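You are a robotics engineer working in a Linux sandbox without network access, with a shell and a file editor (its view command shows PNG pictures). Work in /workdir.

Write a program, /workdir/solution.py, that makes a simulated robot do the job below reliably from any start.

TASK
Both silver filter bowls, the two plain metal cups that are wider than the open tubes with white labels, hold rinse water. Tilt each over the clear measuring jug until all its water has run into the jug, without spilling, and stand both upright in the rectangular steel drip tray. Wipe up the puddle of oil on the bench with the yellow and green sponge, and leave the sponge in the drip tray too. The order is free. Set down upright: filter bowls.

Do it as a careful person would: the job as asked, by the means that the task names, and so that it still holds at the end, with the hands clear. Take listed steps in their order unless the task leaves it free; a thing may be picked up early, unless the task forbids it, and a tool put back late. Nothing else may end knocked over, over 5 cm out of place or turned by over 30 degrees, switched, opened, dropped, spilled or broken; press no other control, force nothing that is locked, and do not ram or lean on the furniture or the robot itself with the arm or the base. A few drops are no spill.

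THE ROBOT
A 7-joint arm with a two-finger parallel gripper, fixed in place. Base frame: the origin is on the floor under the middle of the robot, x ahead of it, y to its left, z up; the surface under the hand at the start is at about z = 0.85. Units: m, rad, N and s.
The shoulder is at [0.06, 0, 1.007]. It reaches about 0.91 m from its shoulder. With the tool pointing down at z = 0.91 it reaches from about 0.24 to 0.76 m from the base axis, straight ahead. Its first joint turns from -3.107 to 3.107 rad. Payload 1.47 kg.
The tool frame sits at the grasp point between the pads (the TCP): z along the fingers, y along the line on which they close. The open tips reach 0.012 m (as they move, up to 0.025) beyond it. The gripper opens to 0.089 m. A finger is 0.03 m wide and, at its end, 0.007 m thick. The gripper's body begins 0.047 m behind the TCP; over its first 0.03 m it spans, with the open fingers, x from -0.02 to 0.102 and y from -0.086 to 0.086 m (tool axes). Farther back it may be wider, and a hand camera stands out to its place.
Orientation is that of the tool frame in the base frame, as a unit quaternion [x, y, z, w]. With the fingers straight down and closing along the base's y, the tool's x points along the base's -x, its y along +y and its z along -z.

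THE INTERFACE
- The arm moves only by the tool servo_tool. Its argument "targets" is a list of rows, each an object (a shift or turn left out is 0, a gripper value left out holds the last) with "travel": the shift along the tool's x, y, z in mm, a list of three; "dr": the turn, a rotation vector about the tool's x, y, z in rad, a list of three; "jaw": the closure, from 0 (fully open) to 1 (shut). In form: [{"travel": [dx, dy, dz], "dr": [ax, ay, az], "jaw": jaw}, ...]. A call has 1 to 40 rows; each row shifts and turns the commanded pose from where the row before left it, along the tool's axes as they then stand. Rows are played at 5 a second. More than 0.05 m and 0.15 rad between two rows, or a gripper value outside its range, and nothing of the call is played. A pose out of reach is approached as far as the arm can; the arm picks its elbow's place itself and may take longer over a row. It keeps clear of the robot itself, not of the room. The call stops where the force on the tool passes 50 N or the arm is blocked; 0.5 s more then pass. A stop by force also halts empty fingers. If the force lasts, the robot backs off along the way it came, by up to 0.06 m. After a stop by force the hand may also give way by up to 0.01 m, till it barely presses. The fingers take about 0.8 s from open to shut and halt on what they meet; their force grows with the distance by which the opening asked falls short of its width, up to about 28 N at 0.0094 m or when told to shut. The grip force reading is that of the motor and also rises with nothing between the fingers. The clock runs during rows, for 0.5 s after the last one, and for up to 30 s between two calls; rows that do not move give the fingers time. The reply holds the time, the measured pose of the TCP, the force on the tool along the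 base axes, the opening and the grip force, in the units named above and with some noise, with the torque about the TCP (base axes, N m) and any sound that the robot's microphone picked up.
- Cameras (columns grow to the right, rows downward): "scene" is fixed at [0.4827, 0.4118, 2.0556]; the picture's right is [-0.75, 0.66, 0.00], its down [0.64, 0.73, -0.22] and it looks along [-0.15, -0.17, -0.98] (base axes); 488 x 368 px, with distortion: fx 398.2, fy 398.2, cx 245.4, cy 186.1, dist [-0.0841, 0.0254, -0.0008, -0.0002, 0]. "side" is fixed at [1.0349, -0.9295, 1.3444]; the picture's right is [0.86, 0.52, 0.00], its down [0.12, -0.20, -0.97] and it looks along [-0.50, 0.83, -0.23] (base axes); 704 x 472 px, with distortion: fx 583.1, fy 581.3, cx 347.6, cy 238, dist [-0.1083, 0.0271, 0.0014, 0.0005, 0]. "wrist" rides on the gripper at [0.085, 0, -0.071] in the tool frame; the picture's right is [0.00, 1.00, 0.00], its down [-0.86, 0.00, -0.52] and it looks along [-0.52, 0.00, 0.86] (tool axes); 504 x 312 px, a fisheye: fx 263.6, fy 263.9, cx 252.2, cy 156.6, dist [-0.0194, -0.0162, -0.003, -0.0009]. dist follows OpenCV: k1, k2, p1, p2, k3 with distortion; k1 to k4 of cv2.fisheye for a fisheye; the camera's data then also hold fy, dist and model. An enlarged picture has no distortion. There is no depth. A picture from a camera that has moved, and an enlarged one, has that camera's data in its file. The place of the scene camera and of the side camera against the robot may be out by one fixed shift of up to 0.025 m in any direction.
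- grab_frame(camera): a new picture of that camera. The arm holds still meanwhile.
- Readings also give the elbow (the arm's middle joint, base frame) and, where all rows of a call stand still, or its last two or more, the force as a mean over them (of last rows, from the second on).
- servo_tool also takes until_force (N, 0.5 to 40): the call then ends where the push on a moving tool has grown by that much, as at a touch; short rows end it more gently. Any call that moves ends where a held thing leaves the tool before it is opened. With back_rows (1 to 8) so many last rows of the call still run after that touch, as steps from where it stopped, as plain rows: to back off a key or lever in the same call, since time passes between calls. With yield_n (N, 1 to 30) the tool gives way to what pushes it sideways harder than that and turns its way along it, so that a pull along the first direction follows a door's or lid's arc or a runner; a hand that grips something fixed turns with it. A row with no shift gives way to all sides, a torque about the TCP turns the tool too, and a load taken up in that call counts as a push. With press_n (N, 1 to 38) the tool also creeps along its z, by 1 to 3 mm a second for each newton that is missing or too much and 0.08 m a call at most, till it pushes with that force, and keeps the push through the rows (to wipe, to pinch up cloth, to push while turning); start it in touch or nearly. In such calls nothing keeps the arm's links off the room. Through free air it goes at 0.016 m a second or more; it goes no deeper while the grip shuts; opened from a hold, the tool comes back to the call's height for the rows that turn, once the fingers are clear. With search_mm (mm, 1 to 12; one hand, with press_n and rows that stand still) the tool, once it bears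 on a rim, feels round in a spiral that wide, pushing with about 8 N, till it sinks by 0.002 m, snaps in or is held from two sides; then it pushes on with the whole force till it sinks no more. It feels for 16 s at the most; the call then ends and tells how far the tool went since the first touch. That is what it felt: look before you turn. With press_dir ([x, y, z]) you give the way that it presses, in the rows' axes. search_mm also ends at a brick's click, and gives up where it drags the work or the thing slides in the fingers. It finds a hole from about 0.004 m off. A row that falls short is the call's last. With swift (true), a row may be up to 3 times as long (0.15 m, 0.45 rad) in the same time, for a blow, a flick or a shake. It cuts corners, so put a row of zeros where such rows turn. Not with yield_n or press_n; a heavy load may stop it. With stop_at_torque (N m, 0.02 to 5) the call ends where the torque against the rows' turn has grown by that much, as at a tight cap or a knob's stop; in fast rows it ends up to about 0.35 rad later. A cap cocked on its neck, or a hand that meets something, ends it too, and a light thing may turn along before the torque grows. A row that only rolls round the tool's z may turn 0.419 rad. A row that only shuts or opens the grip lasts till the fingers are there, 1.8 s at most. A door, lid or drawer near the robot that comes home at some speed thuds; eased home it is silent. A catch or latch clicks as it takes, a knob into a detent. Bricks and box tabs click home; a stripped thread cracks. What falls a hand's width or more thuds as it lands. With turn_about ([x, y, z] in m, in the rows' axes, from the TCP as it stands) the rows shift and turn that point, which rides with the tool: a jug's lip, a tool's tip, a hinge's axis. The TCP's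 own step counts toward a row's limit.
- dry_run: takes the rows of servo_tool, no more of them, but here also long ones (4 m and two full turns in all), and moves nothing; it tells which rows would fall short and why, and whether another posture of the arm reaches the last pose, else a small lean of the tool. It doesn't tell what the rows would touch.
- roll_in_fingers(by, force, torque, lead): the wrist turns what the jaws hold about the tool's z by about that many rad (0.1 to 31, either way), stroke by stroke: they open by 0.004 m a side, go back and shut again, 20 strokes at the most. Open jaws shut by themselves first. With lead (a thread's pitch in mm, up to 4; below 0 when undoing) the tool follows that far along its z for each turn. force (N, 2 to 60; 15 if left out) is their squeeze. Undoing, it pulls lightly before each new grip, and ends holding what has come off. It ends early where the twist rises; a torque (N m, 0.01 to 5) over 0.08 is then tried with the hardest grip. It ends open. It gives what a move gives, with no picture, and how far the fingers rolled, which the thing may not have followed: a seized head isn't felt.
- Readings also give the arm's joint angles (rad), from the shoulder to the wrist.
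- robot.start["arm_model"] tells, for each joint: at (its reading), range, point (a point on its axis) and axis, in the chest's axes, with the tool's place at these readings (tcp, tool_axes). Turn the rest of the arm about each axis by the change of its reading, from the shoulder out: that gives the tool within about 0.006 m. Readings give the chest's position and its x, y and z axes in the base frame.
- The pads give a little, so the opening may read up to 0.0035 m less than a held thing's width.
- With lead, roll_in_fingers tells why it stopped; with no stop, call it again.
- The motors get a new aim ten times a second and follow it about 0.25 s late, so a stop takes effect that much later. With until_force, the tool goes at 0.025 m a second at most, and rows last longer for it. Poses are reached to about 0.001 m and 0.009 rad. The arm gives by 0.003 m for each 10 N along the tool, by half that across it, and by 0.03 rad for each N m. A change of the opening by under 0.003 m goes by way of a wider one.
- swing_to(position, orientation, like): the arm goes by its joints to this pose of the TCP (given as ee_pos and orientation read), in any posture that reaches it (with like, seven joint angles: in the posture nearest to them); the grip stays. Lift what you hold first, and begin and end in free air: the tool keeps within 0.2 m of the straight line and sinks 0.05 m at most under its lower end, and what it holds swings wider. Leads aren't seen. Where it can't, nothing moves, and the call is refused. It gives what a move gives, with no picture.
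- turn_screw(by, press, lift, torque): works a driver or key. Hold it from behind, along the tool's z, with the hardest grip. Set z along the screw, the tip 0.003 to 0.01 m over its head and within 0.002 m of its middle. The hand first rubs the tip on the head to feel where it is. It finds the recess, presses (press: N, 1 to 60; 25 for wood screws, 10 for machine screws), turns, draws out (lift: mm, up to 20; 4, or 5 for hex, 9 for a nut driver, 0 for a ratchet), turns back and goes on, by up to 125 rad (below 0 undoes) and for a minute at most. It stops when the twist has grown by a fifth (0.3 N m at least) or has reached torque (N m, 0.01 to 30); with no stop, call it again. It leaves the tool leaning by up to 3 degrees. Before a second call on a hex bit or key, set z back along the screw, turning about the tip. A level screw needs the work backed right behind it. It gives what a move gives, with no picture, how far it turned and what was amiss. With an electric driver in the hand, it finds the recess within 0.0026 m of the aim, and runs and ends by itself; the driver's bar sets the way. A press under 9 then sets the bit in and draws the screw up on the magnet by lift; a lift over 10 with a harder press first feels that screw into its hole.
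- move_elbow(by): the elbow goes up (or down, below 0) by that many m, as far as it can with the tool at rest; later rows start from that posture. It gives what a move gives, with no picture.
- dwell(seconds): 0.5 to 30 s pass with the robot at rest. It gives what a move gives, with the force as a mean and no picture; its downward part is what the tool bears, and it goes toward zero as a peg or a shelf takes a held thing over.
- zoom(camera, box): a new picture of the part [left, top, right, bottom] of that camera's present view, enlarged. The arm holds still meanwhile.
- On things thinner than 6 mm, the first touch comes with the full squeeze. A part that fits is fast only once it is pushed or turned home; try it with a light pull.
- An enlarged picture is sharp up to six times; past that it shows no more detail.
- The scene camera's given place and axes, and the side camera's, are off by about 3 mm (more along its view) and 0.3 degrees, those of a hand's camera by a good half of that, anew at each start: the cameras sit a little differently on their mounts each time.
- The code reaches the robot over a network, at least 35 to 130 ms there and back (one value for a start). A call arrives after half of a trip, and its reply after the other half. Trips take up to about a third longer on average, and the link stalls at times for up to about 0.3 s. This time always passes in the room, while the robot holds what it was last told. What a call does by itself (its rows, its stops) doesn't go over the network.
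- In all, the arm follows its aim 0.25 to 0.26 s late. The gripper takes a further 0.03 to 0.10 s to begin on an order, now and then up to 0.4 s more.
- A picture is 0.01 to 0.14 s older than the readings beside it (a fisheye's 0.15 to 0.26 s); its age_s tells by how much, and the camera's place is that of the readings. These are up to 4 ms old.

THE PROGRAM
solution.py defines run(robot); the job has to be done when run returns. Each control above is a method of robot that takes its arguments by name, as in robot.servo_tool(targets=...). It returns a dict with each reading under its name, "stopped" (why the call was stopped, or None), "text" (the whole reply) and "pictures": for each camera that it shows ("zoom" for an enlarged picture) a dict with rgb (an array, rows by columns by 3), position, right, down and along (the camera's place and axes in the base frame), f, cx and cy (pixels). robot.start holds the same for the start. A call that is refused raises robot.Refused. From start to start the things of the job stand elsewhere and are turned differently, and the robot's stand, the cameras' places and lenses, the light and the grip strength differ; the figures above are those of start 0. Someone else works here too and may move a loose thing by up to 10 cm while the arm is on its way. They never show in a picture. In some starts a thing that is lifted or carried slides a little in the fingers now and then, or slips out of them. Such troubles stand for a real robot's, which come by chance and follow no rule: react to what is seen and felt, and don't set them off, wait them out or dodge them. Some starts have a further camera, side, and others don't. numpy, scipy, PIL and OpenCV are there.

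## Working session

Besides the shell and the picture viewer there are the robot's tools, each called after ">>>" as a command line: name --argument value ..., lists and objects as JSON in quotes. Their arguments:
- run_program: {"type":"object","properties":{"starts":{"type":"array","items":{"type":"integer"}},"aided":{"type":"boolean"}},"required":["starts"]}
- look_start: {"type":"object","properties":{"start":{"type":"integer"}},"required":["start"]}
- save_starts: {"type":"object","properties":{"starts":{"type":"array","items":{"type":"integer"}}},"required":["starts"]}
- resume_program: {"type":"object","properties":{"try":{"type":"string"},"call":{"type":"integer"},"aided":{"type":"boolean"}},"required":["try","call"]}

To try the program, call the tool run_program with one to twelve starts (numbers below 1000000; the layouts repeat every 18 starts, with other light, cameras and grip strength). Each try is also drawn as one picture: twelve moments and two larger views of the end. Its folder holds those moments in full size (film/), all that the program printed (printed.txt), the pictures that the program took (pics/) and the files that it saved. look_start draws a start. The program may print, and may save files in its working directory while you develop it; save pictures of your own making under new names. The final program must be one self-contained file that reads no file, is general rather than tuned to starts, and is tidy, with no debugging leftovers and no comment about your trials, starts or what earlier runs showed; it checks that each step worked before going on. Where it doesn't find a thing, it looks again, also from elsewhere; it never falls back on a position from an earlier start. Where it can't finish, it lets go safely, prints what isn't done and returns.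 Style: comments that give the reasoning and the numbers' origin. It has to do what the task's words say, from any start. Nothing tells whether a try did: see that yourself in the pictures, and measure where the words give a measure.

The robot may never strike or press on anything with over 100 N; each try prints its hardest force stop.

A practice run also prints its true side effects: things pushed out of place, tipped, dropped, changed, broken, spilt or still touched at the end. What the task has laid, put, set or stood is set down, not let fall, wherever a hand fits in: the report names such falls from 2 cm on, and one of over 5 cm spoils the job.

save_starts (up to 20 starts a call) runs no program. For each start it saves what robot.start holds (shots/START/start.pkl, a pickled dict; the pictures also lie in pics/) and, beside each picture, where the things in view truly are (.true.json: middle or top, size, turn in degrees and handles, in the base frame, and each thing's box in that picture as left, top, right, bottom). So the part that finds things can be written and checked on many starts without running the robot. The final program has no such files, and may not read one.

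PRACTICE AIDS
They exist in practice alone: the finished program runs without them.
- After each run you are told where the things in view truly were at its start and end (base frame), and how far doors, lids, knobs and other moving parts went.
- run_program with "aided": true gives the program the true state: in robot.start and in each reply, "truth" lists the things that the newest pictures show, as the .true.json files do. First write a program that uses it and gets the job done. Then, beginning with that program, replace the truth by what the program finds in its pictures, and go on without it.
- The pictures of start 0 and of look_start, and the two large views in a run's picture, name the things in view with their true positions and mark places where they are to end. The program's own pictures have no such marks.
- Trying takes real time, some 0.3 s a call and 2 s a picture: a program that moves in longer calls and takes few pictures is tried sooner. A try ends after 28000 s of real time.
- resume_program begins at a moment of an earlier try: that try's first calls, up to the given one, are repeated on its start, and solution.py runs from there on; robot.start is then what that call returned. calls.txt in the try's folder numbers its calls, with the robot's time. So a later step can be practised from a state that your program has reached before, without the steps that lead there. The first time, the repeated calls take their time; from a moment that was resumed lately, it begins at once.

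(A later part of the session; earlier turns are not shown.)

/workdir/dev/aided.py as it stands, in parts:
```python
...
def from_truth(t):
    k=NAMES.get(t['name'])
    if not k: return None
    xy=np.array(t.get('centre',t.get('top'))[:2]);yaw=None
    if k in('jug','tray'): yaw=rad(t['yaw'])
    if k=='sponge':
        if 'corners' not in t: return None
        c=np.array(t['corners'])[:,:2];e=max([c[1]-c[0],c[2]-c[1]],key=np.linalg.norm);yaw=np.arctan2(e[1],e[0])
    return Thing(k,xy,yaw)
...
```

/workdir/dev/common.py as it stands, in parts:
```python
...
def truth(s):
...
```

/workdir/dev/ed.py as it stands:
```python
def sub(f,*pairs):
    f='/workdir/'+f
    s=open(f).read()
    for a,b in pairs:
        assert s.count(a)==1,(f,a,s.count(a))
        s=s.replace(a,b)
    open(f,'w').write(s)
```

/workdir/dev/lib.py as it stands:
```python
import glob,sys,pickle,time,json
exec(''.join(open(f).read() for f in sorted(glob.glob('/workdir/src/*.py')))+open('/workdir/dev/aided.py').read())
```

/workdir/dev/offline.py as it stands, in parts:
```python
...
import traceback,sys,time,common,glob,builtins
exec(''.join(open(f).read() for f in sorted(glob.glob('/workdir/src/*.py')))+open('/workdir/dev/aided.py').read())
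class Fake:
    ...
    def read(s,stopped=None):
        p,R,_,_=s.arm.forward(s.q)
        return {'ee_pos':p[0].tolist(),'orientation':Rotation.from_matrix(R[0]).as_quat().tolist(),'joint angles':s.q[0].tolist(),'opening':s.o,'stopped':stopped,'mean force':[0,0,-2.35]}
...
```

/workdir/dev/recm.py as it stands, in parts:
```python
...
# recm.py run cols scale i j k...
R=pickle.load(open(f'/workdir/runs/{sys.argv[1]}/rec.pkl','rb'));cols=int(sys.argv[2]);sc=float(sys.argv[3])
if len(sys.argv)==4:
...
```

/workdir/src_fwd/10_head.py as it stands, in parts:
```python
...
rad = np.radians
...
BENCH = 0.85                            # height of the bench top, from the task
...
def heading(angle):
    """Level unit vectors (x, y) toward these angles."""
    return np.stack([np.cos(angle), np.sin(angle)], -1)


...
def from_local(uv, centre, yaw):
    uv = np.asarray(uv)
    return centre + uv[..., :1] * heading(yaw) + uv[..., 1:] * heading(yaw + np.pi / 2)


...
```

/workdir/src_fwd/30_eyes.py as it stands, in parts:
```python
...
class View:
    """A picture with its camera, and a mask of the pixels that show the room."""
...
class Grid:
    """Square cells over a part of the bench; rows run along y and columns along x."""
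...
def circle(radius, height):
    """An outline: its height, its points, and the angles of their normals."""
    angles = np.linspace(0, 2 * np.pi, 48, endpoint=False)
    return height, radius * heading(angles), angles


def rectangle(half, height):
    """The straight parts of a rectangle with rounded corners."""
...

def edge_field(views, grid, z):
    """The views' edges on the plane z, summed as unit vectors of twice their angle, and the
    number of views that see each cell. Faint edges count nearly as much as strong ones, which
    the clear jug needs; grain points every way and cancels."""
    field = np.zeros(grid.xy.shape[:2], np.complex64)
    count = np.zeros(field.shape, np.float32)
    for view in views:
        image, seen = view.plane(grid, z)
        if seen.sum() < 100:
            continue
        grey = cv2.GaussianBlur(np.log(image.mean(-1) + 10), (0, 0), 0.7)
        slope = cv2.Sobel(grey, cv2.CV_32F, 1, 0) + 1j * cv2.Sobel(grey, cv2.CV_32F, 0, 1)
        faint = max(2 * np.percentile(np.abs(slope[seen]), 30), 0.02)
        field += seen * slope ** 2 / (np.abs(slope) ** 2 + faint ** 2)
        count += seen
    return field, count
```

View /workdir/dev/m.png

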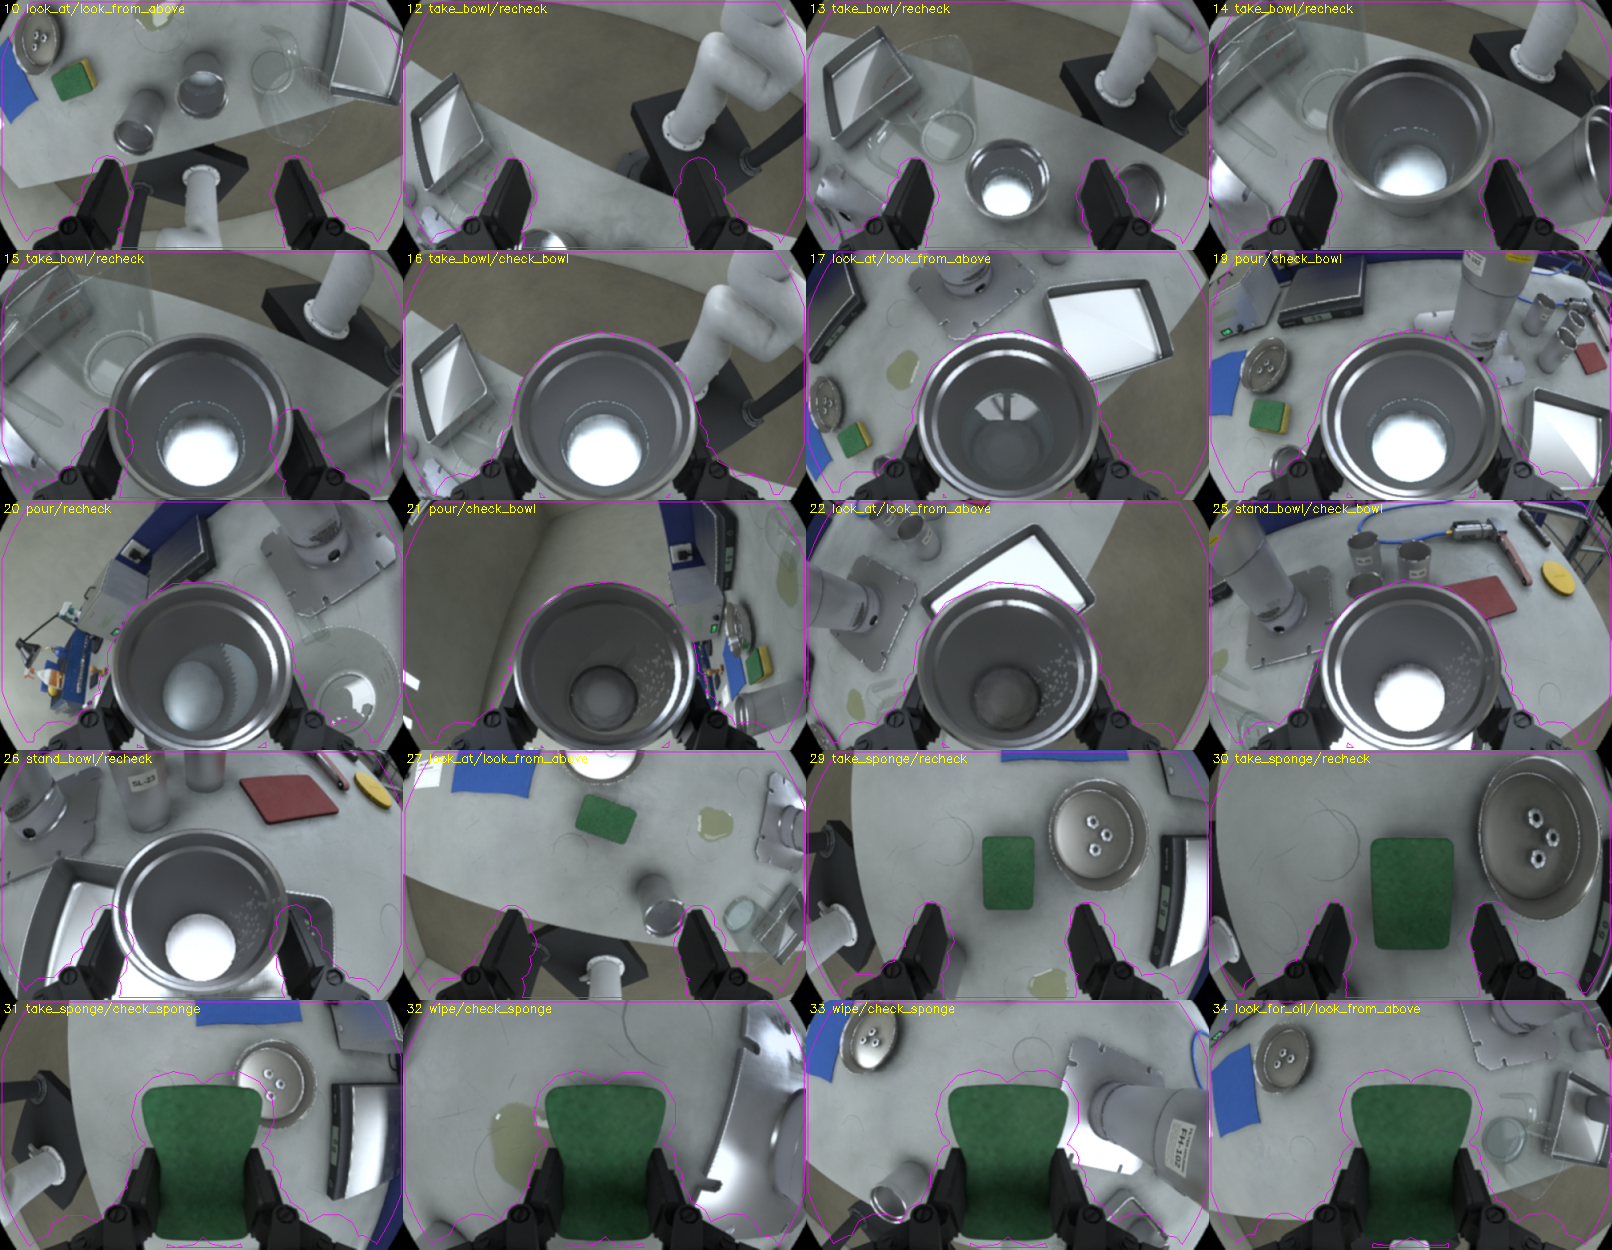

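```bash
cd /workdir/dev; python - <<'E'
import pickle
R=pickle.load(open('/workdir/runs/009_start27/rec.pkl','rb'));print(type(R),len(R),type(R[0]),R[0].keys() if isinstance(R[0],dict) else [type(x) for x in R[0]])
R=pickle.load(open('/workdir/runs/010_start36/rec.pkl','rb'));print(type(R),len(R),R[0].keys())
E
cat > data.py <<'E'
from lib import *
import common
def load(d): return pickle.load(open(d+'/rec.pkl','rb'))
def view_of(r):
    v=View(r['pic']);v.free=r['free'];return v
def truths(recs):
    T=[]
    for r in recs[::-1]:
        for tt in r['truth']:
            t=from_truth(tt)
            if t and tt.get('centre',[0,0,0])[2]<1.05 and not any(o.kind==t.kind and np.linalg.norm(o.xy-t.xy)<0.02 for o in T): T.append(t)
    return T
def sweeps(*pats):
    for d in sorted(sum((glob.glob('/workdir/runs/'+a) for a in pats),[])):
        try: R=load(d)
        except Exception: continue
        S=[r for r in R if 'sweep' in r['tag']]
        for k in range(0,len(S)-9,10): yield f'{d[14:].replace("start","")}.{k//10}',S[k:k+10]
E
cat > t5.py <<'E'
from data import *
rows=[]
for name,S in list(sweeps('010_*'))[:6]:
    V=[view_of(r) for r in S];j=[t for t in truths(S) if t.kind=='jug'][0];g=Grid(j.xy,0.135,0.0015);row=[]
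    for h in (0,0.03,0.06,0.09,0.12,0.13,0.145):
        f,c=edge_field(V,g,BENCH+h);im=np.clip(np.abs(f)/np.maximum(c,1)*300,0,255).astype(np.uint8);im=cv2.cvtColor(im,cv2.COLOR_GRAY2BGR)
        p=(90+0.125*heading(j.yaw)/0.0015).astype(int);cv2.circle(im,tuple(p.tolist()),2,(0,0,255),-1);cv2.putText(im,f'{h} n{c[90,90]:.0f}',(3,12),0,0.4,(0,255,255),1);row.append(im)
    rows.append(np.hstack(row))
cv2.imwrite('m.png',np.vstack(rows))
E
python t5.py
```

```text
<class 'list'> 10 <class 'dict'> dict_keys(['tag', 'pic', 'free', 'truth', 'reading', 'n'])
<class 'list'> 10 dict_keys(['tag', 'pic', 'free', 'truth', 'reading', 'n'])
```

View /workdir/dev/m.png

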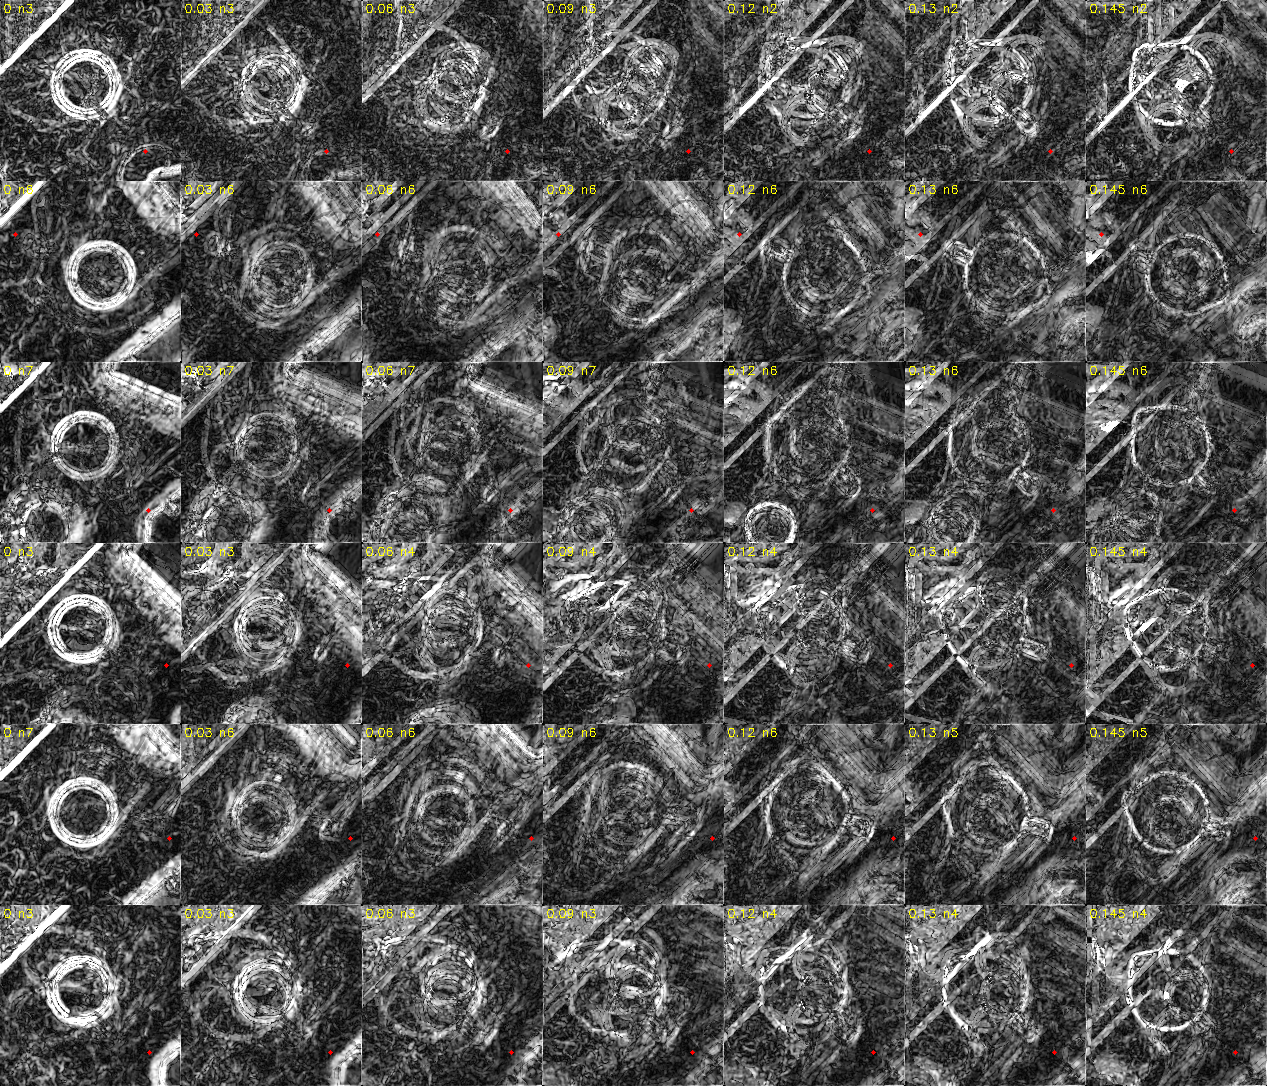

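```bash
cd /workdir/dev; cat > t6.py <<'E'
from data import *
SW=[s for s in sweeps('010_*','009_*') ]
spec={'jug':(0.13,(0.02,0.035,0.06,0.09,0.115,0.125,0.135)),'tray':(0.16,(0,0.004,0.02,0.04,0.045,0.05,0.055))}
acc={}
for name,S in SW:
    V=[view_of(r) for r in S]
    for t in truths(S):
        if t.kind not in spec: continue
        half,H=spec[t.kind];g=Grid((0,0),half,half/90);g.xy=from_local(g.xy,t.xy,t.yaw)
        for h in H:
            f,c=edge_field(V,g,BENCH+h);a=acc.setdefault((t.kind,h),[0,0]);a[0]=a[0]+f;a[1]=a[1]+c
rows=[]
for k,(half,H) in spec.items():
    row=[]
    for h in H:
        f,c=acc[k,h];m=f/np.maximum(c,1)
        hsv=np.dstack([(np.angle(m)%(2*np.pi))*90/np.pi,255+0*c,np.clip(np.abs(m)*(600 if k=='jug' else 300),0,255)]).astype(np.uint8);im=cv2.cvtColor(hsv,cv2.COLOR_HSV2BGR);cv2.putText(im,f'{h}',(3,12),0,0.4,(255,255,255),1);row.append(im)
        x=(np.arange(181)-90)*half/90
        if k=='jug':
            a=m[86:95].real.mean(0);i=140+a[140:].argmax();b=-m[:,138:150].real.mean(1)
            print(k,h,'tang',x[i].round(4),a[i].round(2),'radial',[(x[i].round(4),b[i].round(2)) for i in range(80,101,1) if b[i]>=max(b[i-1],b[i+1],0.15)])
        else:
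            a=m[60:120].real.mean(0);b=-m[:,40:140].real.mean(1);a=(a+a[::-1])/2;b=(b+b[::-1])/2
            print(k,h,[(x[i].round(4),a[i].round(2)) for i in range(140,180) if a[i]>=max(a[i-1],a[i+1],0.4)],[(x[i].round(4),b[i].round(2)) for i in range(120,180) if b[i]>=max(b[i-1],b[i+1],0.4)])
    rows.append(np.hstack(row))
cv2.imwrite('m.png',np.vstack(rows))
E
python t6.py | sed 's/np.float[0-9]*//g'
```

```text
jug 0.02 tang 0.1184 0.28 radial []
jug 0.035 tang 0.0737 0.44 radial []
jug 0.06 tang 0.0867 0.39 radial []
jug 0.09 tang 0.0867 0.38 radial []
jug 0.115 tang 0.0881 0.47 radial []
jug 0.125 tang 0.0867 0.5 radial [((-0.0144), (0.16))]
jug 0.135 tang 0.0809 0.34 radial [((-0.0101), (0.17))]
tray 0 [((0.1333), (0.72)), ((0.1404), (0.78))] [((0.0942), (0.81)), ((0.0996), (0.81)), ((0.1031), (0.76)), ((0.1173), (0.52))]
tray 0.004 [((0.1333), (0.78)), ((0.1369), (0.76)), ((0.1422), (0.75))] [((0.0942), (0.85)), ((0.1102), (0.55)), ((0.1156), (0.56))]
tray 0.02 [((0.128), (0.59)), ((0.1564), (0.48))] [((0.0907), (0.85)), ((0.1084), (0.61)), ((0.112), (0.61))]
tray 0.04 [((0.1387), (0.66))] [((0.0996), (0.8))]
tray 0.045 [((0.1387), (0.83))] [((0.0978), (0.8)), ((0.1156), (0.41))]
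tray 0.05 [((0.1387), (0.72))] [((0.0978), (0.76)), ((0.1156), (0.41))]
tray 0.055 [((0.1316), (0.49)), ((0.1369), (0.55))] [((0.096), (0.7)), ((0.1138), (0.41))]
```

View /workdir/dev/m.png

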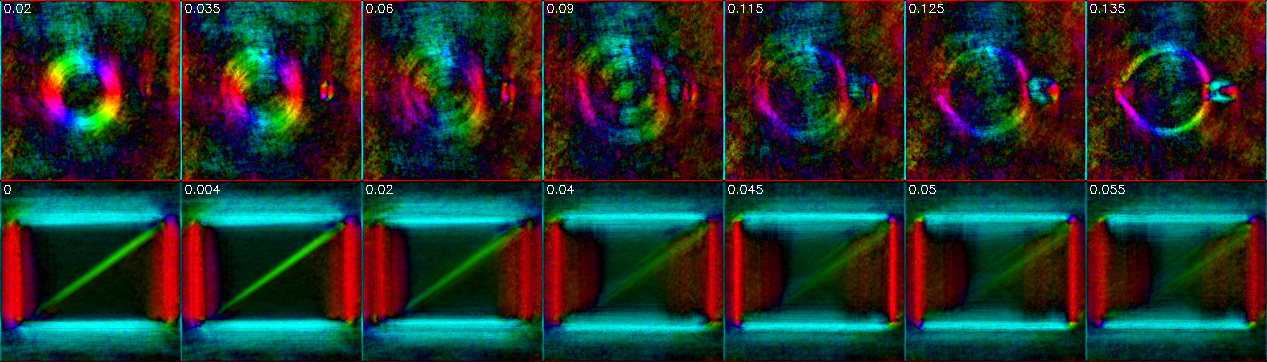

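```bash
cd /workdir/dev; python - <<'E'
from ed import sub
sub('dev/aided.py',("    if k=='sponge':\n","    if k=='jug': xy=xy-0.012*heading(yaw)\n    if k=='sponge':\n"))
s=open('../src/30_eyes.py').read()
a=s.index('def edge_field(')
s=s[:a]+'''def edges(image, seen):
    """Edges as unit vectors of twice their angle. Faint ones count nearly as much as strong
    ones, which the clear jug needs; grain points every way and cancels."""
    grey = cv2.GaussianBlur(np.log(image.mean(-1) + 10), (0, 0), 0.7)
    slope = cv2.Sobel(grey, cv2.CV_32F, 1, 0) + 1j * cv2.Sobel(grey, cv2.CV_32F, 0, 1)
    faint = max(2 * np.percentile(np.abs(slope[seen]), 30), 0.02)
    return seen * slope ** 2 / (np.abs(slope) ** 2 + faint ** 2)


OUTLINES = {
    "bowl": [circle(0.034, 0.12), circle(0.036, 0)],
    "tube": [circle(0.025, 0.11), circle(0.032, 0)],
    "jug": [circle(0.06, 0.145), circle(0.037, 0), circle(0.048, 0)],
    "housing": [circle(0.05, 0.29), circle(0.054, 0.2)],
    "dish": [circle(0.075, 0.042)],
    "tray": [rectangle((0.1385, 0.098), 0.046), rectangle((0.1335, 0.094), 0.004)]}


class Matcher:
    """Lays the views on level planes. An outline is sharp only on the plane of its own height,
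    where all views agree on it."""

    def __init__(self, views, grid):
        self.views, self.grid, self.planes = views, grid, {}

    def plane(self, height):
        """The sum of the views' edges on that plane, and how many views see each cell."""
        if height not in self.planes:
            field = np.zeros(self.grid.xy.shape[:2], np.complex64)
            count = np.zeros(field.shape, np.float32)
            for view in self.views:
                image, seen = view.plane(self.grid, BENCH + height)
                if seen.sum() > 100:
                    field += edges(image, seen)
                    count += seen
            self.planes[height] = field, count
        return self.planes[height]

    def votes(self, outlines, yaw=0.0):
        """For a thing at each cell: how well the edges follow its outlines (1 at best, about 0
        by chance), and in how many views a point of them is seen on average."""
        total = weight = 0
        for height, points, normals in outlines:
            field, count = self.plane(height)
            offsets = np.rint(from_local(points, 0, yaw) / self.grid.cell).astype(int)
            half = np.abs(offsets).max()
            kernel = np.zeros((2 * half + 1,) * 2, np.complex64)
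            kernel[half + offsets[:, 1], half + offsets[:, 0]] = np.exp(2j * (normals + yaw))
            along = partial(cv2.filter2D, ddepth=-1, borderType=cv2.BORDER_CONSTANT)
            total += (along(field.real, kernel=kernel.real) + along(field.imag, kernel=kernel.imag)
                      ) / len(points)
            weight += along(count, kernel=np.abs(kernel)) / len(points)
        # A few points that agree by chance must not count as much as a whole outline.
        return total / (weight + 0.3), weight / len(outlines)
'''
open('../src/30_eyes.py','w').write(s)
E
cat > t7.py <<'E'
from data import *
SW=sweeps(*sys.argv[1:]);stat={}
for name,S in SW:
    t0=time.time();V=[view_of(r) for r in S];T=truths(S);M=Matcher(V,Grid((0.45,0.15),0.6,0.002));G=M.grid.xy
    for k,O in OUTLINES.items():
        yaws=rad(np.arange(0,180,3)) if k=='tray' else [0]
        best=-1;
        for y in yaws:
            s,w=M.votes(O,y);best=np.maximum(best,s)
        s=best;tt=[t for t in T if t.kind==k];far=np.ones(s.shape,bool);st=stat.setdefault(k,[[],[],[]])
        for t in tt:
            d=np.linalg.norm(G-t.xy,axis=-1);i=np.unravel_index(np.where(d<0.02,s,-1).argmax(),s.shape);far&=d>0.04
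            st[0].append((s[i].round(2),name,w[i].round(1)));st[1].append(d[i]*1000)
        i=np.unravel_index(np.where(far,s,-1).argmax(),s.shape);st[2].append((s[i].round(2),name,G[i].round(2).tolist(),w[i].round(1)))
print(time.time()-t0)
for k,(a,e,f) in stat.items():
    print(k,'true',np.median([x[0] for x in a]),sorted(a)[:4],'err',np.percentile(e,[50,90,100]).round(1),'\n   false',sorted(f)[::-1][:4])
E
OMP_NUM_THREADS=1 python t7.py '010_*' '016_*' | sed -E 's/np.float[0-9]*\(([-0-9.]*)\)/\1/g'
```

```text
12.443948984146118
bowl true 0.61 [(0.42, '016_55.1', 5.3), (0.47, '016_53.1', 6.3), (0.47, '016_55.1', 6.0), (0.5, '016_56.1', 6.0)] err [2.5 6.  8.9] 
   false [(0.51, '016_56.0', [0.83, 0.01], 6.7), (0.5, '016_54.1', [0.8, 0.04], 7.2), (0.5, '016_54.0', [0.8, 0.04], 7.3), (0.49, '016_56.1', [0.84, 0.0], 6.7)]
tube true 0.61 [(0.29, '016_54.0', 5.6), (0.3, '016_52.0', 5.8), (0.3, '016_52.1', 5.9), (0.3, '016_53.0', 5.8)] err [3.2 4.3 6.7] 
   false [(0.59, '016_54.0', [0.08, 0.38], 2.0), (0.55, '016_56.1', [0.94, -0.02], 5.1), (0.55, '016_55.1', [0.91, 0.02], 5.9), (0.55, '016_55.0', [0.91, 0.02], 5.9)]
jug true 0.53 [(0.38, '016_57.1', 3.0), (0.43, '016_55.1', 6.0), (0.47, '016_53.1', 3.7), (0.48, '010_38.0', 5.6)] err [3.6 6.3 8.7] 
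   false [(0.57, '016_57.1', [0.27, -0.31], 0.2), (0.52, '016_55.0', [0.23, 0.32], 3.2), (0.51, '016_56.1', [0.46, 0.75], 2.7), (0.51, '010_44.0', [0.45, 0.75], 2.5)]
housing true 0.47 [(0.41, '016_52.0', 4.4), (0.41, '016_52.1', 4.4), (0.45, '016_53.0', 4.3), (0.45, '016_53.1', 4.3)] err [3.  5.7 6.7] 
   false [(0.45, '016_55.1', [-0.05, 0.3], 0.3), (0.45, '016_55.0', [0.08, 0.2], 0.4), (0.45, '016_54.0', [-0.06, 0.28], 0.2), (0.44, '010_39.0', [0.84, 0.62], 0.4)]
dish true 0.63 [(0.55, '010_43.0', 7.1), (0.56, '010_42.0', 7.3), (0.57, '010_38.0', 7.0), (0.58, '010_39.0', 7.1)] err [10.2 14.1 15.5] 
   false [(0.56, '016_56.0', [0.45, 0.75], 2.7), (0.55, '016_56.1', [0.45, 0.75], 2.7), (0.53, '010_44.0', [0.45, 0.75], 2.4), (0.52, '016_57.1', [0.45, 0.75], 2.8)]
tray true 0.8 [(0.63, '016_52.1', 6.6), (0.63, '016_53.1', 6.7), (0.64, '016_55.1', 6.5), (0.65, '016_56.1', 6.7)] err [4.  5.7 6.1] 
   false [(0.66, '010_41.0', [0.67, -0.23], 5.4), (0.61, '016_54.1', [0.15, 0.73], 3.5), (0.61, '016_54.0', [0.15, 0.73], 3.5), (0.6, '016_55.1', [0.15, 0.73], 3.5)]
```

```bash
cd /workdir/dev; cat > t8.py <<'E'
from data import *
name,S=[s for s in sweeps('016_start55')][1]
V=[view_of(r) for r in S];M=Matcher(V,Grid((0.55,0.2),0.55,0.002));row=[]
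for h in (0.0,0.042,0.11,0.12,0.145,0.29):
    f,c=M.plane(h);im=np.clip(np.abs(f)/(c+0.5)*300,0,255).astype(np.uint8);im=cv2.cvtColor(im,cv2.COLOR_GRAY2BGR);cv2.putText(im,f'{h}',(3,12),0,0.5,(0,255,255),1);row.append(im)
cv2.imwrite('m.png',np.vstack([np.hstack(row[:3]),np.hstack(row[3:])]))
E
python t8.py
```

```text
(no output)
```

View /workdir/dev/m.png

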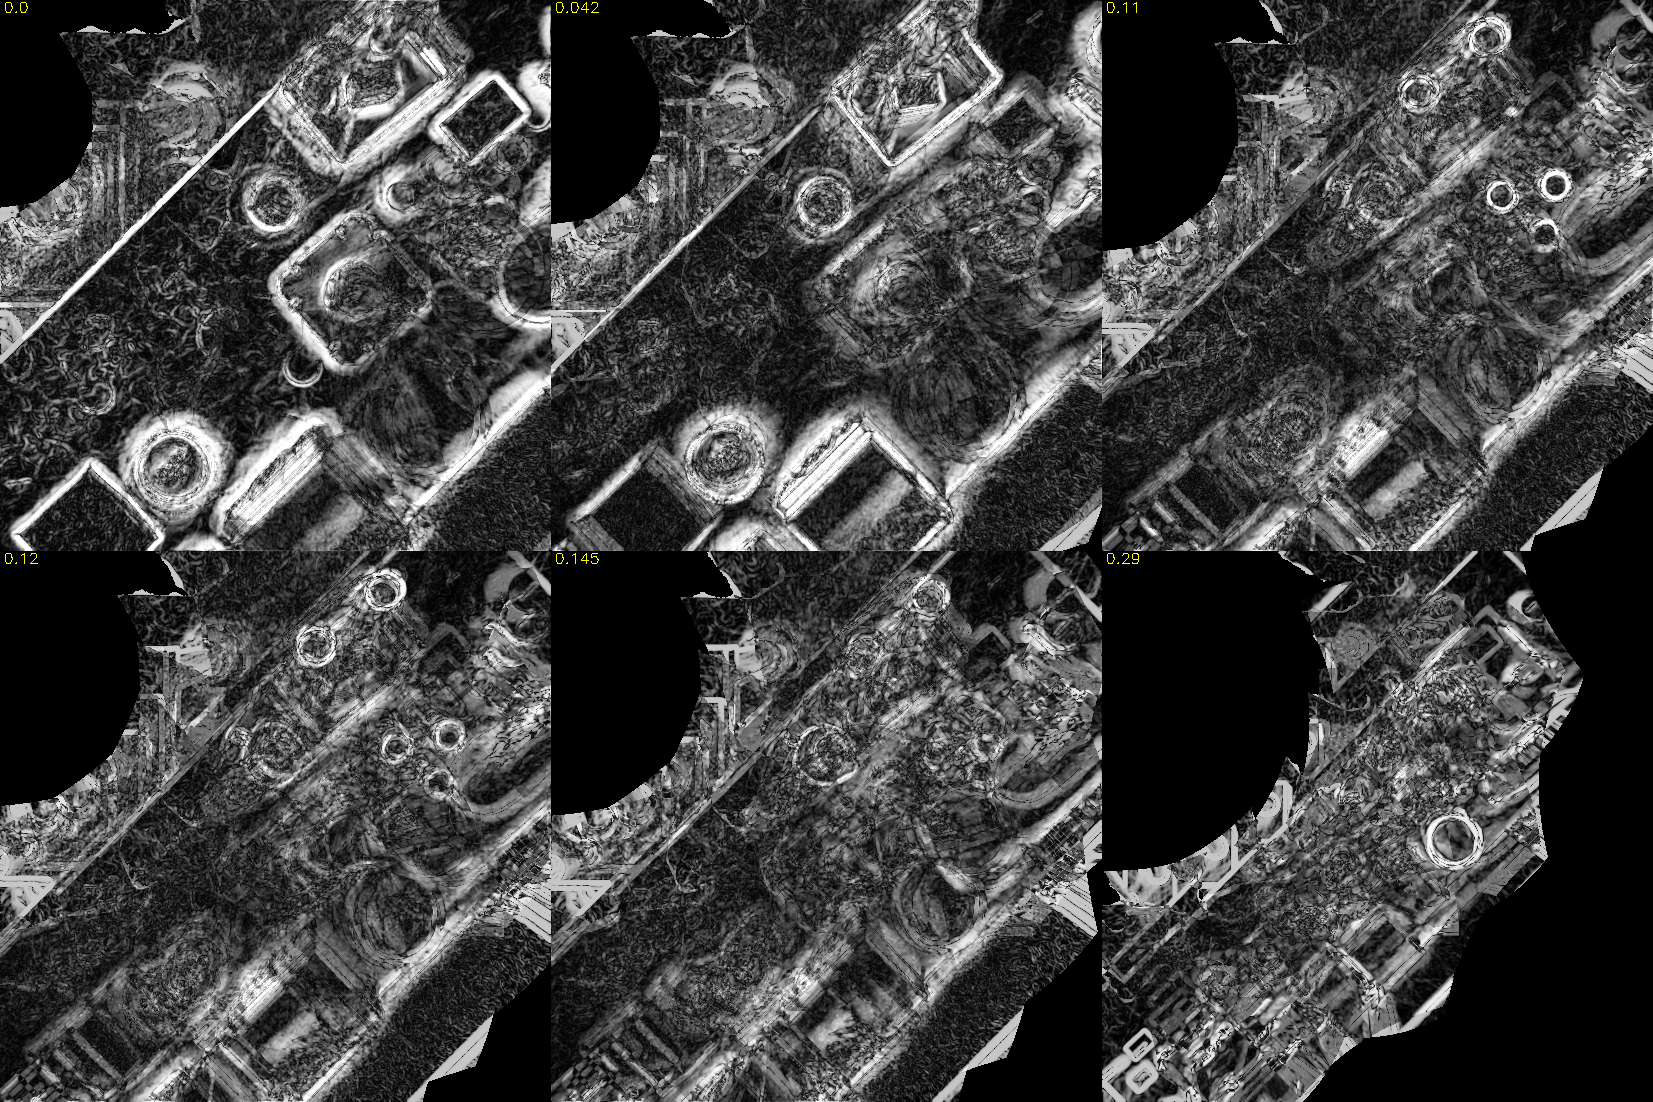

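```bash
cd /workdir/dev; python - <<'E'
from ed import sub
sub('src/30_eyes.py',("""    grey = cv2.GaussianBlur(np.log(image.mean(-1) + 10), (0, 0), 0.7)
""","""    grey = np.log(image.mean(-1) + 10)
    grey = cv2.GaussianBlur(grey, (0, 0), 0.7) - cv2.GaussianBlur(grey, (0, 0), 2)   # no shadows
"""))
E
cat > t9.py <<'E'
from data import *
spec={'bowl':(0.05,(0,0.005,0.045,0.105,0.115,0.12,0.125)),'tube':(0.05,(0,0.1,0.105,0.11,0.115)),'jug':(0.07,(0,0.005,0.01,0.14,0.145,0.15)),'housing':(0.07,(0.01,0.19,0.2,0.21,0.28,0.285,0.29,0.295)),'dish':(0.09,(0,0.005,0.03,0.035,0.04,0.045))}
acc={}
for name,S in list(sweeps('010_*','016_*'))[::2]:
    V=[view_of(r) for r in S]
    for t in truths(S):
        if t.kind not in spec: continue
        half,H=spec[t.kind];M=Matcher(V,Grid(t.xy,half+0.02,0.002));d=M.grid.xy-t.xy;r=np.rint(np.linalg.norm(d,axis=-1)/0.002).astype(int);ph=np.exp(-2j*np.arctan2(d[...,1],d[...,0]))
        for h in H:
            f,c=M.plane(h);a=acc.setdefault((t.kind,h),[0,0]);a[0]=a[0]+np.bincount(r.ravel(),(f*ph).real.ravel(),90);a[1]=a[1]+np.bincount(r.ravel(),c.ravel(),90)
for k,(half,H) in spec.items():
    lo=max(int(half/0.002)-22,8);hi=int(half/0.002)
    print(k.ljust(8),' '.join(f'{2*i:3d}' for i in range(lo,hi)))
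    for h in H:
        f,c=acc[k,h];print(f'{h:<8}',' '.join(f'{100*x:3.0f}' for x in (f/np.maximum(c,1))[lo:hi]))
E
OMP_NUM_THREADS=1 python t9.py; python - <<'E'
import common
print([t for t in common.truth(0) if 'dish' in t['name'] or 'hous' in t['name']])
E
```

```text
bowl      16  18  20  22  24  26  28  30  32  34  36  38  40  42  44  46  48
0          5   7  13  19  25  31  36  40  40  41  39  34  29  26  21  15  11
0.005      3   6   9  17  25  32  35  41  45  42  40  40  33  27  21  15  12
0.045     12  17  21  24  25  26  25  24  25  26  28  28  26  25  23  23  20
0.105      8  10  17  26  33  35  38  41  41  43  42  42  41  37  34  30  26
0.115     12  16  25  33  40  46  49  50  51  54  54  52  48  43  37  29  20
0.12      10  17  24  32  38  45  49  51  55  59  57  54  50  44  35  26  16
0.125     10  14  20  27  36  43  48  52  52  57  58  53  47  40  32  23  14
tube      16  18  20  22  24  26  28  30  32  34  36  38  40  42  44  46  48
0         13  20  27  28  30  32  32  28  26  24  18  11   7   6   4   2   1
0.1       22  24  30  35  41  45  43  38  37  34  29  23  17  11  10   8   6
0.105     29  37  45  51  54  54  54  47  41  35  31  24  16  10   6   4   2
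0.11      34  52  61  61  59  53  50  49  46  41  32  23  16   9   2   1   1
0.115     35  47  56  57  52  52  50  45  42  39  31  21  12   8   4   3   1
jug       26  28  30  32  34  36  38  40  42  44  46  48  50  52  54  56  58  60  62  64  66  68
0          1   5  14  24  28  42  48  44  54  53  49  52  52  45  43  40  29  18  14  11   9   8
0.005      3   9  15  24  31  41  48  50  52  52  53  53  49  48  44  36  28  20  14  11   9   7
0.01       7  12  17  25  32  42  46  48  53  54  54  50  48  49  42  33  27  22  17  13  10   7
0.14       6   6   5   3   5   4   3   4   4   7   8  10  14  21  23  26  32  27  21  20  15  10
0.145      5   5   6   4   4   4   3   4   5   7   9  12  17  21  22  26  29  23  21  18  12   9
0.15       5   5   5   4   5   3   4   6   7   9  11  16  17  19  23  25  22  21  20  17  13   9
housing   26  28  30  32  34  36  38  40  42  44  46  48  50  52  54  56  58  60  62  64  66  68
0.01       3   2   3   4   6   9   9  10  13  18  26  31  33  32  35  37  36  35  35  30  23  15
0.19      10  13  16  17  20  23  25  26  30  34  32  29  30  27  22  19  14  11   8   4   1  -1
0.2       11  12  13  13  13  13  13  15  18  20  26  32  33  31  37  34  25  20  14   9   5   1
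0.21       5   5   6   6   6   8   9   7   7  10  14  16  18  24  27  27  28  30  26  19  17  12
0.28       6   8  15  24  30  31  34  40  44  51  56  62  63  61  58  55  52  51  49  43  37  29
0.285      6   5   7  12  22  35  46  54  62  71  68  70  70  68  65  58  53  53  47  38  30  24
0.29       6   7   8  12  23  42  62  72  69  67  73  73  71  67  70  61  53  46  38  32  25  17
0.295      9  15  22  33  41  46  52  60  68  70  65  69  71  67  62  50  47  43  32  21  15  12
dish      46  48  50  52  54  56  58  60  62  64  66  68  70  72  74  76  78  80  82  84  86  88
0         15  20  26  31  37  44  50  55  57  59  59  56  53  49  47  46  42  37  34  30  26  25
0.005     14  19  25  33  42  52  58  62  62  60  59  57  55  53  51  48  43  38  33  30  27  23
0.03      29  32  39  47  54  58  60  60  59  58  54  54  56  52  47  44  44  43  39  34  30  27
0.035     31  33  36  44  50  54  56  58  59  59  57  55  52  46  41  40  42  43  41  39  32  24
0.04      30  32  37  42  47  50  52  55  57  57  57  54  49  39  36  40  42  44  44  37  27  19
0.045     32  34  37  40  43  48  50  51  53  53  51  48  45  41  38  40  44  44  37  30  23  17
[]
```

```bash
cd /workdir/dev; python - <<'E'
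from ed import sub
sub('src/30_eyes.py',("""    faint = max(2 * np.percentile(np.abs(slope[seen]), 30), 0.02)
    return seen * slope ** 2 / (np.abs(slope) ** 2 + faint ** 2)
""","""    faint = max(2 * np.percentile(np.abs(slope[seen]), 30), 0.02)
    crest = cv2.dilate(np.abs(slope), np.ones((5, 5)))      # so that a strong edge stays thin
    return seen * slope ** 2 / (crest ** 2 + faint ** 2)
"""))
E
OMP_NUM_THREADS=1 python t9.py
```

```text
bowl      16  18  20  22  24  26  28  30  32  34  36  38  40  42  44  46  48
0          2   3   4   6   7   9  12  16  18  19  18  13   8   7   6   5   4
0.005      1   2   3   5   7   8  10  15  22  20  18  16  11   7   5   4   4
0.045      3   6   7   7   8   9   9   8   8  10  11  10   9   9   8   8   7
0.105      3   3   5   7   8   9  12  15  16  18  17  16  15  13  11  10   8
0.115      3   4   6   8  10  14  18  19  21  23  23  20  17  13  11   8   6
0.12       2   4   6   9  10  15  17  20  23  26  24  20  17  12   9   7   4
0.125      3   4   6   8  12  15  17  19  20  24  25  19  14  11   9   6   3
tube      16  18  20  22  24  26  28  30  32  34  36  38  40  42  44  46  48
0          3   7  12  12  13  16  17  13   9   8   5   3   3   3   2   1   1
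0.1        8  10  12  13  15  15  14  13  14  12  10   8   5   3   3   3   2
0.105      7  11  15  17  19  20  21  19  16  13  10   8   5   2   2   1   1
0.11       8  12  15  19  23  24  24  21  16  13   9   6   4   2   1   0   1
0.115      8  12  16  18  20  23  23  18  15  13   9   6   3   2   1   1   0
jug       26  28  30  32  34  36  38  40  42  44  46  48  50  52  54  56  58  60  62  64  66  68
0          0   1   4   5   7  14  20  17  26  25  20  22  22  17  16  15  11   7   6   4   3   3
0.005      1   2   3   6   8  14  18  21  25  24  22  22  19  19  17  14  11   8   6   4   3   2
0.01       1   2   4   7  10  15  19  21  24  25  23  19  18  20  17  13  11   9   7   5   4   2
0.14       2   2   2   1   2   2   1   2   2   2   3   4   5   7   8  11  17  12   8   8   6   4
0.145      1   2   2   2   2   2   1   2   2   2   3   4   6   7   8  13  15  10   9   7   5   4
0.15       2   2   2   2   2   2   2   2   3   3   4   5   6   7  10  12  11   9   7   6   5   3
housing   26  28  30  32  34  36  38  40  42  44  46  48  50  52  54  56  58  60  62  64  66  68
0.01       1   1   1   2   3   3   3   3   4   5  10  14  14  13  16  17  14  12  10   8   6   4
0.19       5   6   7   7   8  10  11  10  13  16  14  13  14  11   8   7   5   3   2   1  -0  -1
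0.2        6   6   6   5   6   6   6   7   7   6   9  13  14  15  20  17   9   6   5   3   1  -0
0.21       2   3   3   2   3   4   5   4   3   4   6   5   5   8  12  12  13  14  11   8   7   5
0.28       3   4   5  10  12  11  11  13  16  17  19  21  22  23  23  23  22  21  18  14  12  12
0.285      4   3   4   5   7  12  14  14  18  24  25  28  30  29  30  23  19  19  19  14   9   7
0.29       4   4   4   4   6  10  17  22  20  24  35  36  29  26  29  26  18  13  12  10   8   6
0.295      5   5   7   9  12  13  14  20  28  32  28  30  29  26  23  17  14  14  10   6   6   5
dish      46  48  50  52  54  56  58  60  62  64  66  68  70  72  74  76  78  80  82  84  86  88
0          5   8   9  10  11  13  16  19  20  21  23  23  22  20  18  16  13  11  11  10   9   9
0.005      6   7   8  10  11  13  18  22  24  24  25  25  23  19  17  15  13  12  11  11  11  10
0.03       8   9  12  16  19  21  21  21  22  19  15  16  20  21  18  17  17  17  15  12  11  10
0.035      9  11  12  15  17  18  19  19  19  20  17  17  19  20  19  16  15  15  14  13  11   9
0.04      10  11  13  13  15  16  17  17  18  19  18  18  19  17  17  17  15  13  14  12   9   7
0.045     11  12  12  12  13  15  15  16  17  18  18  18  18  17  16  15  15  13  11  10   8   6
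```

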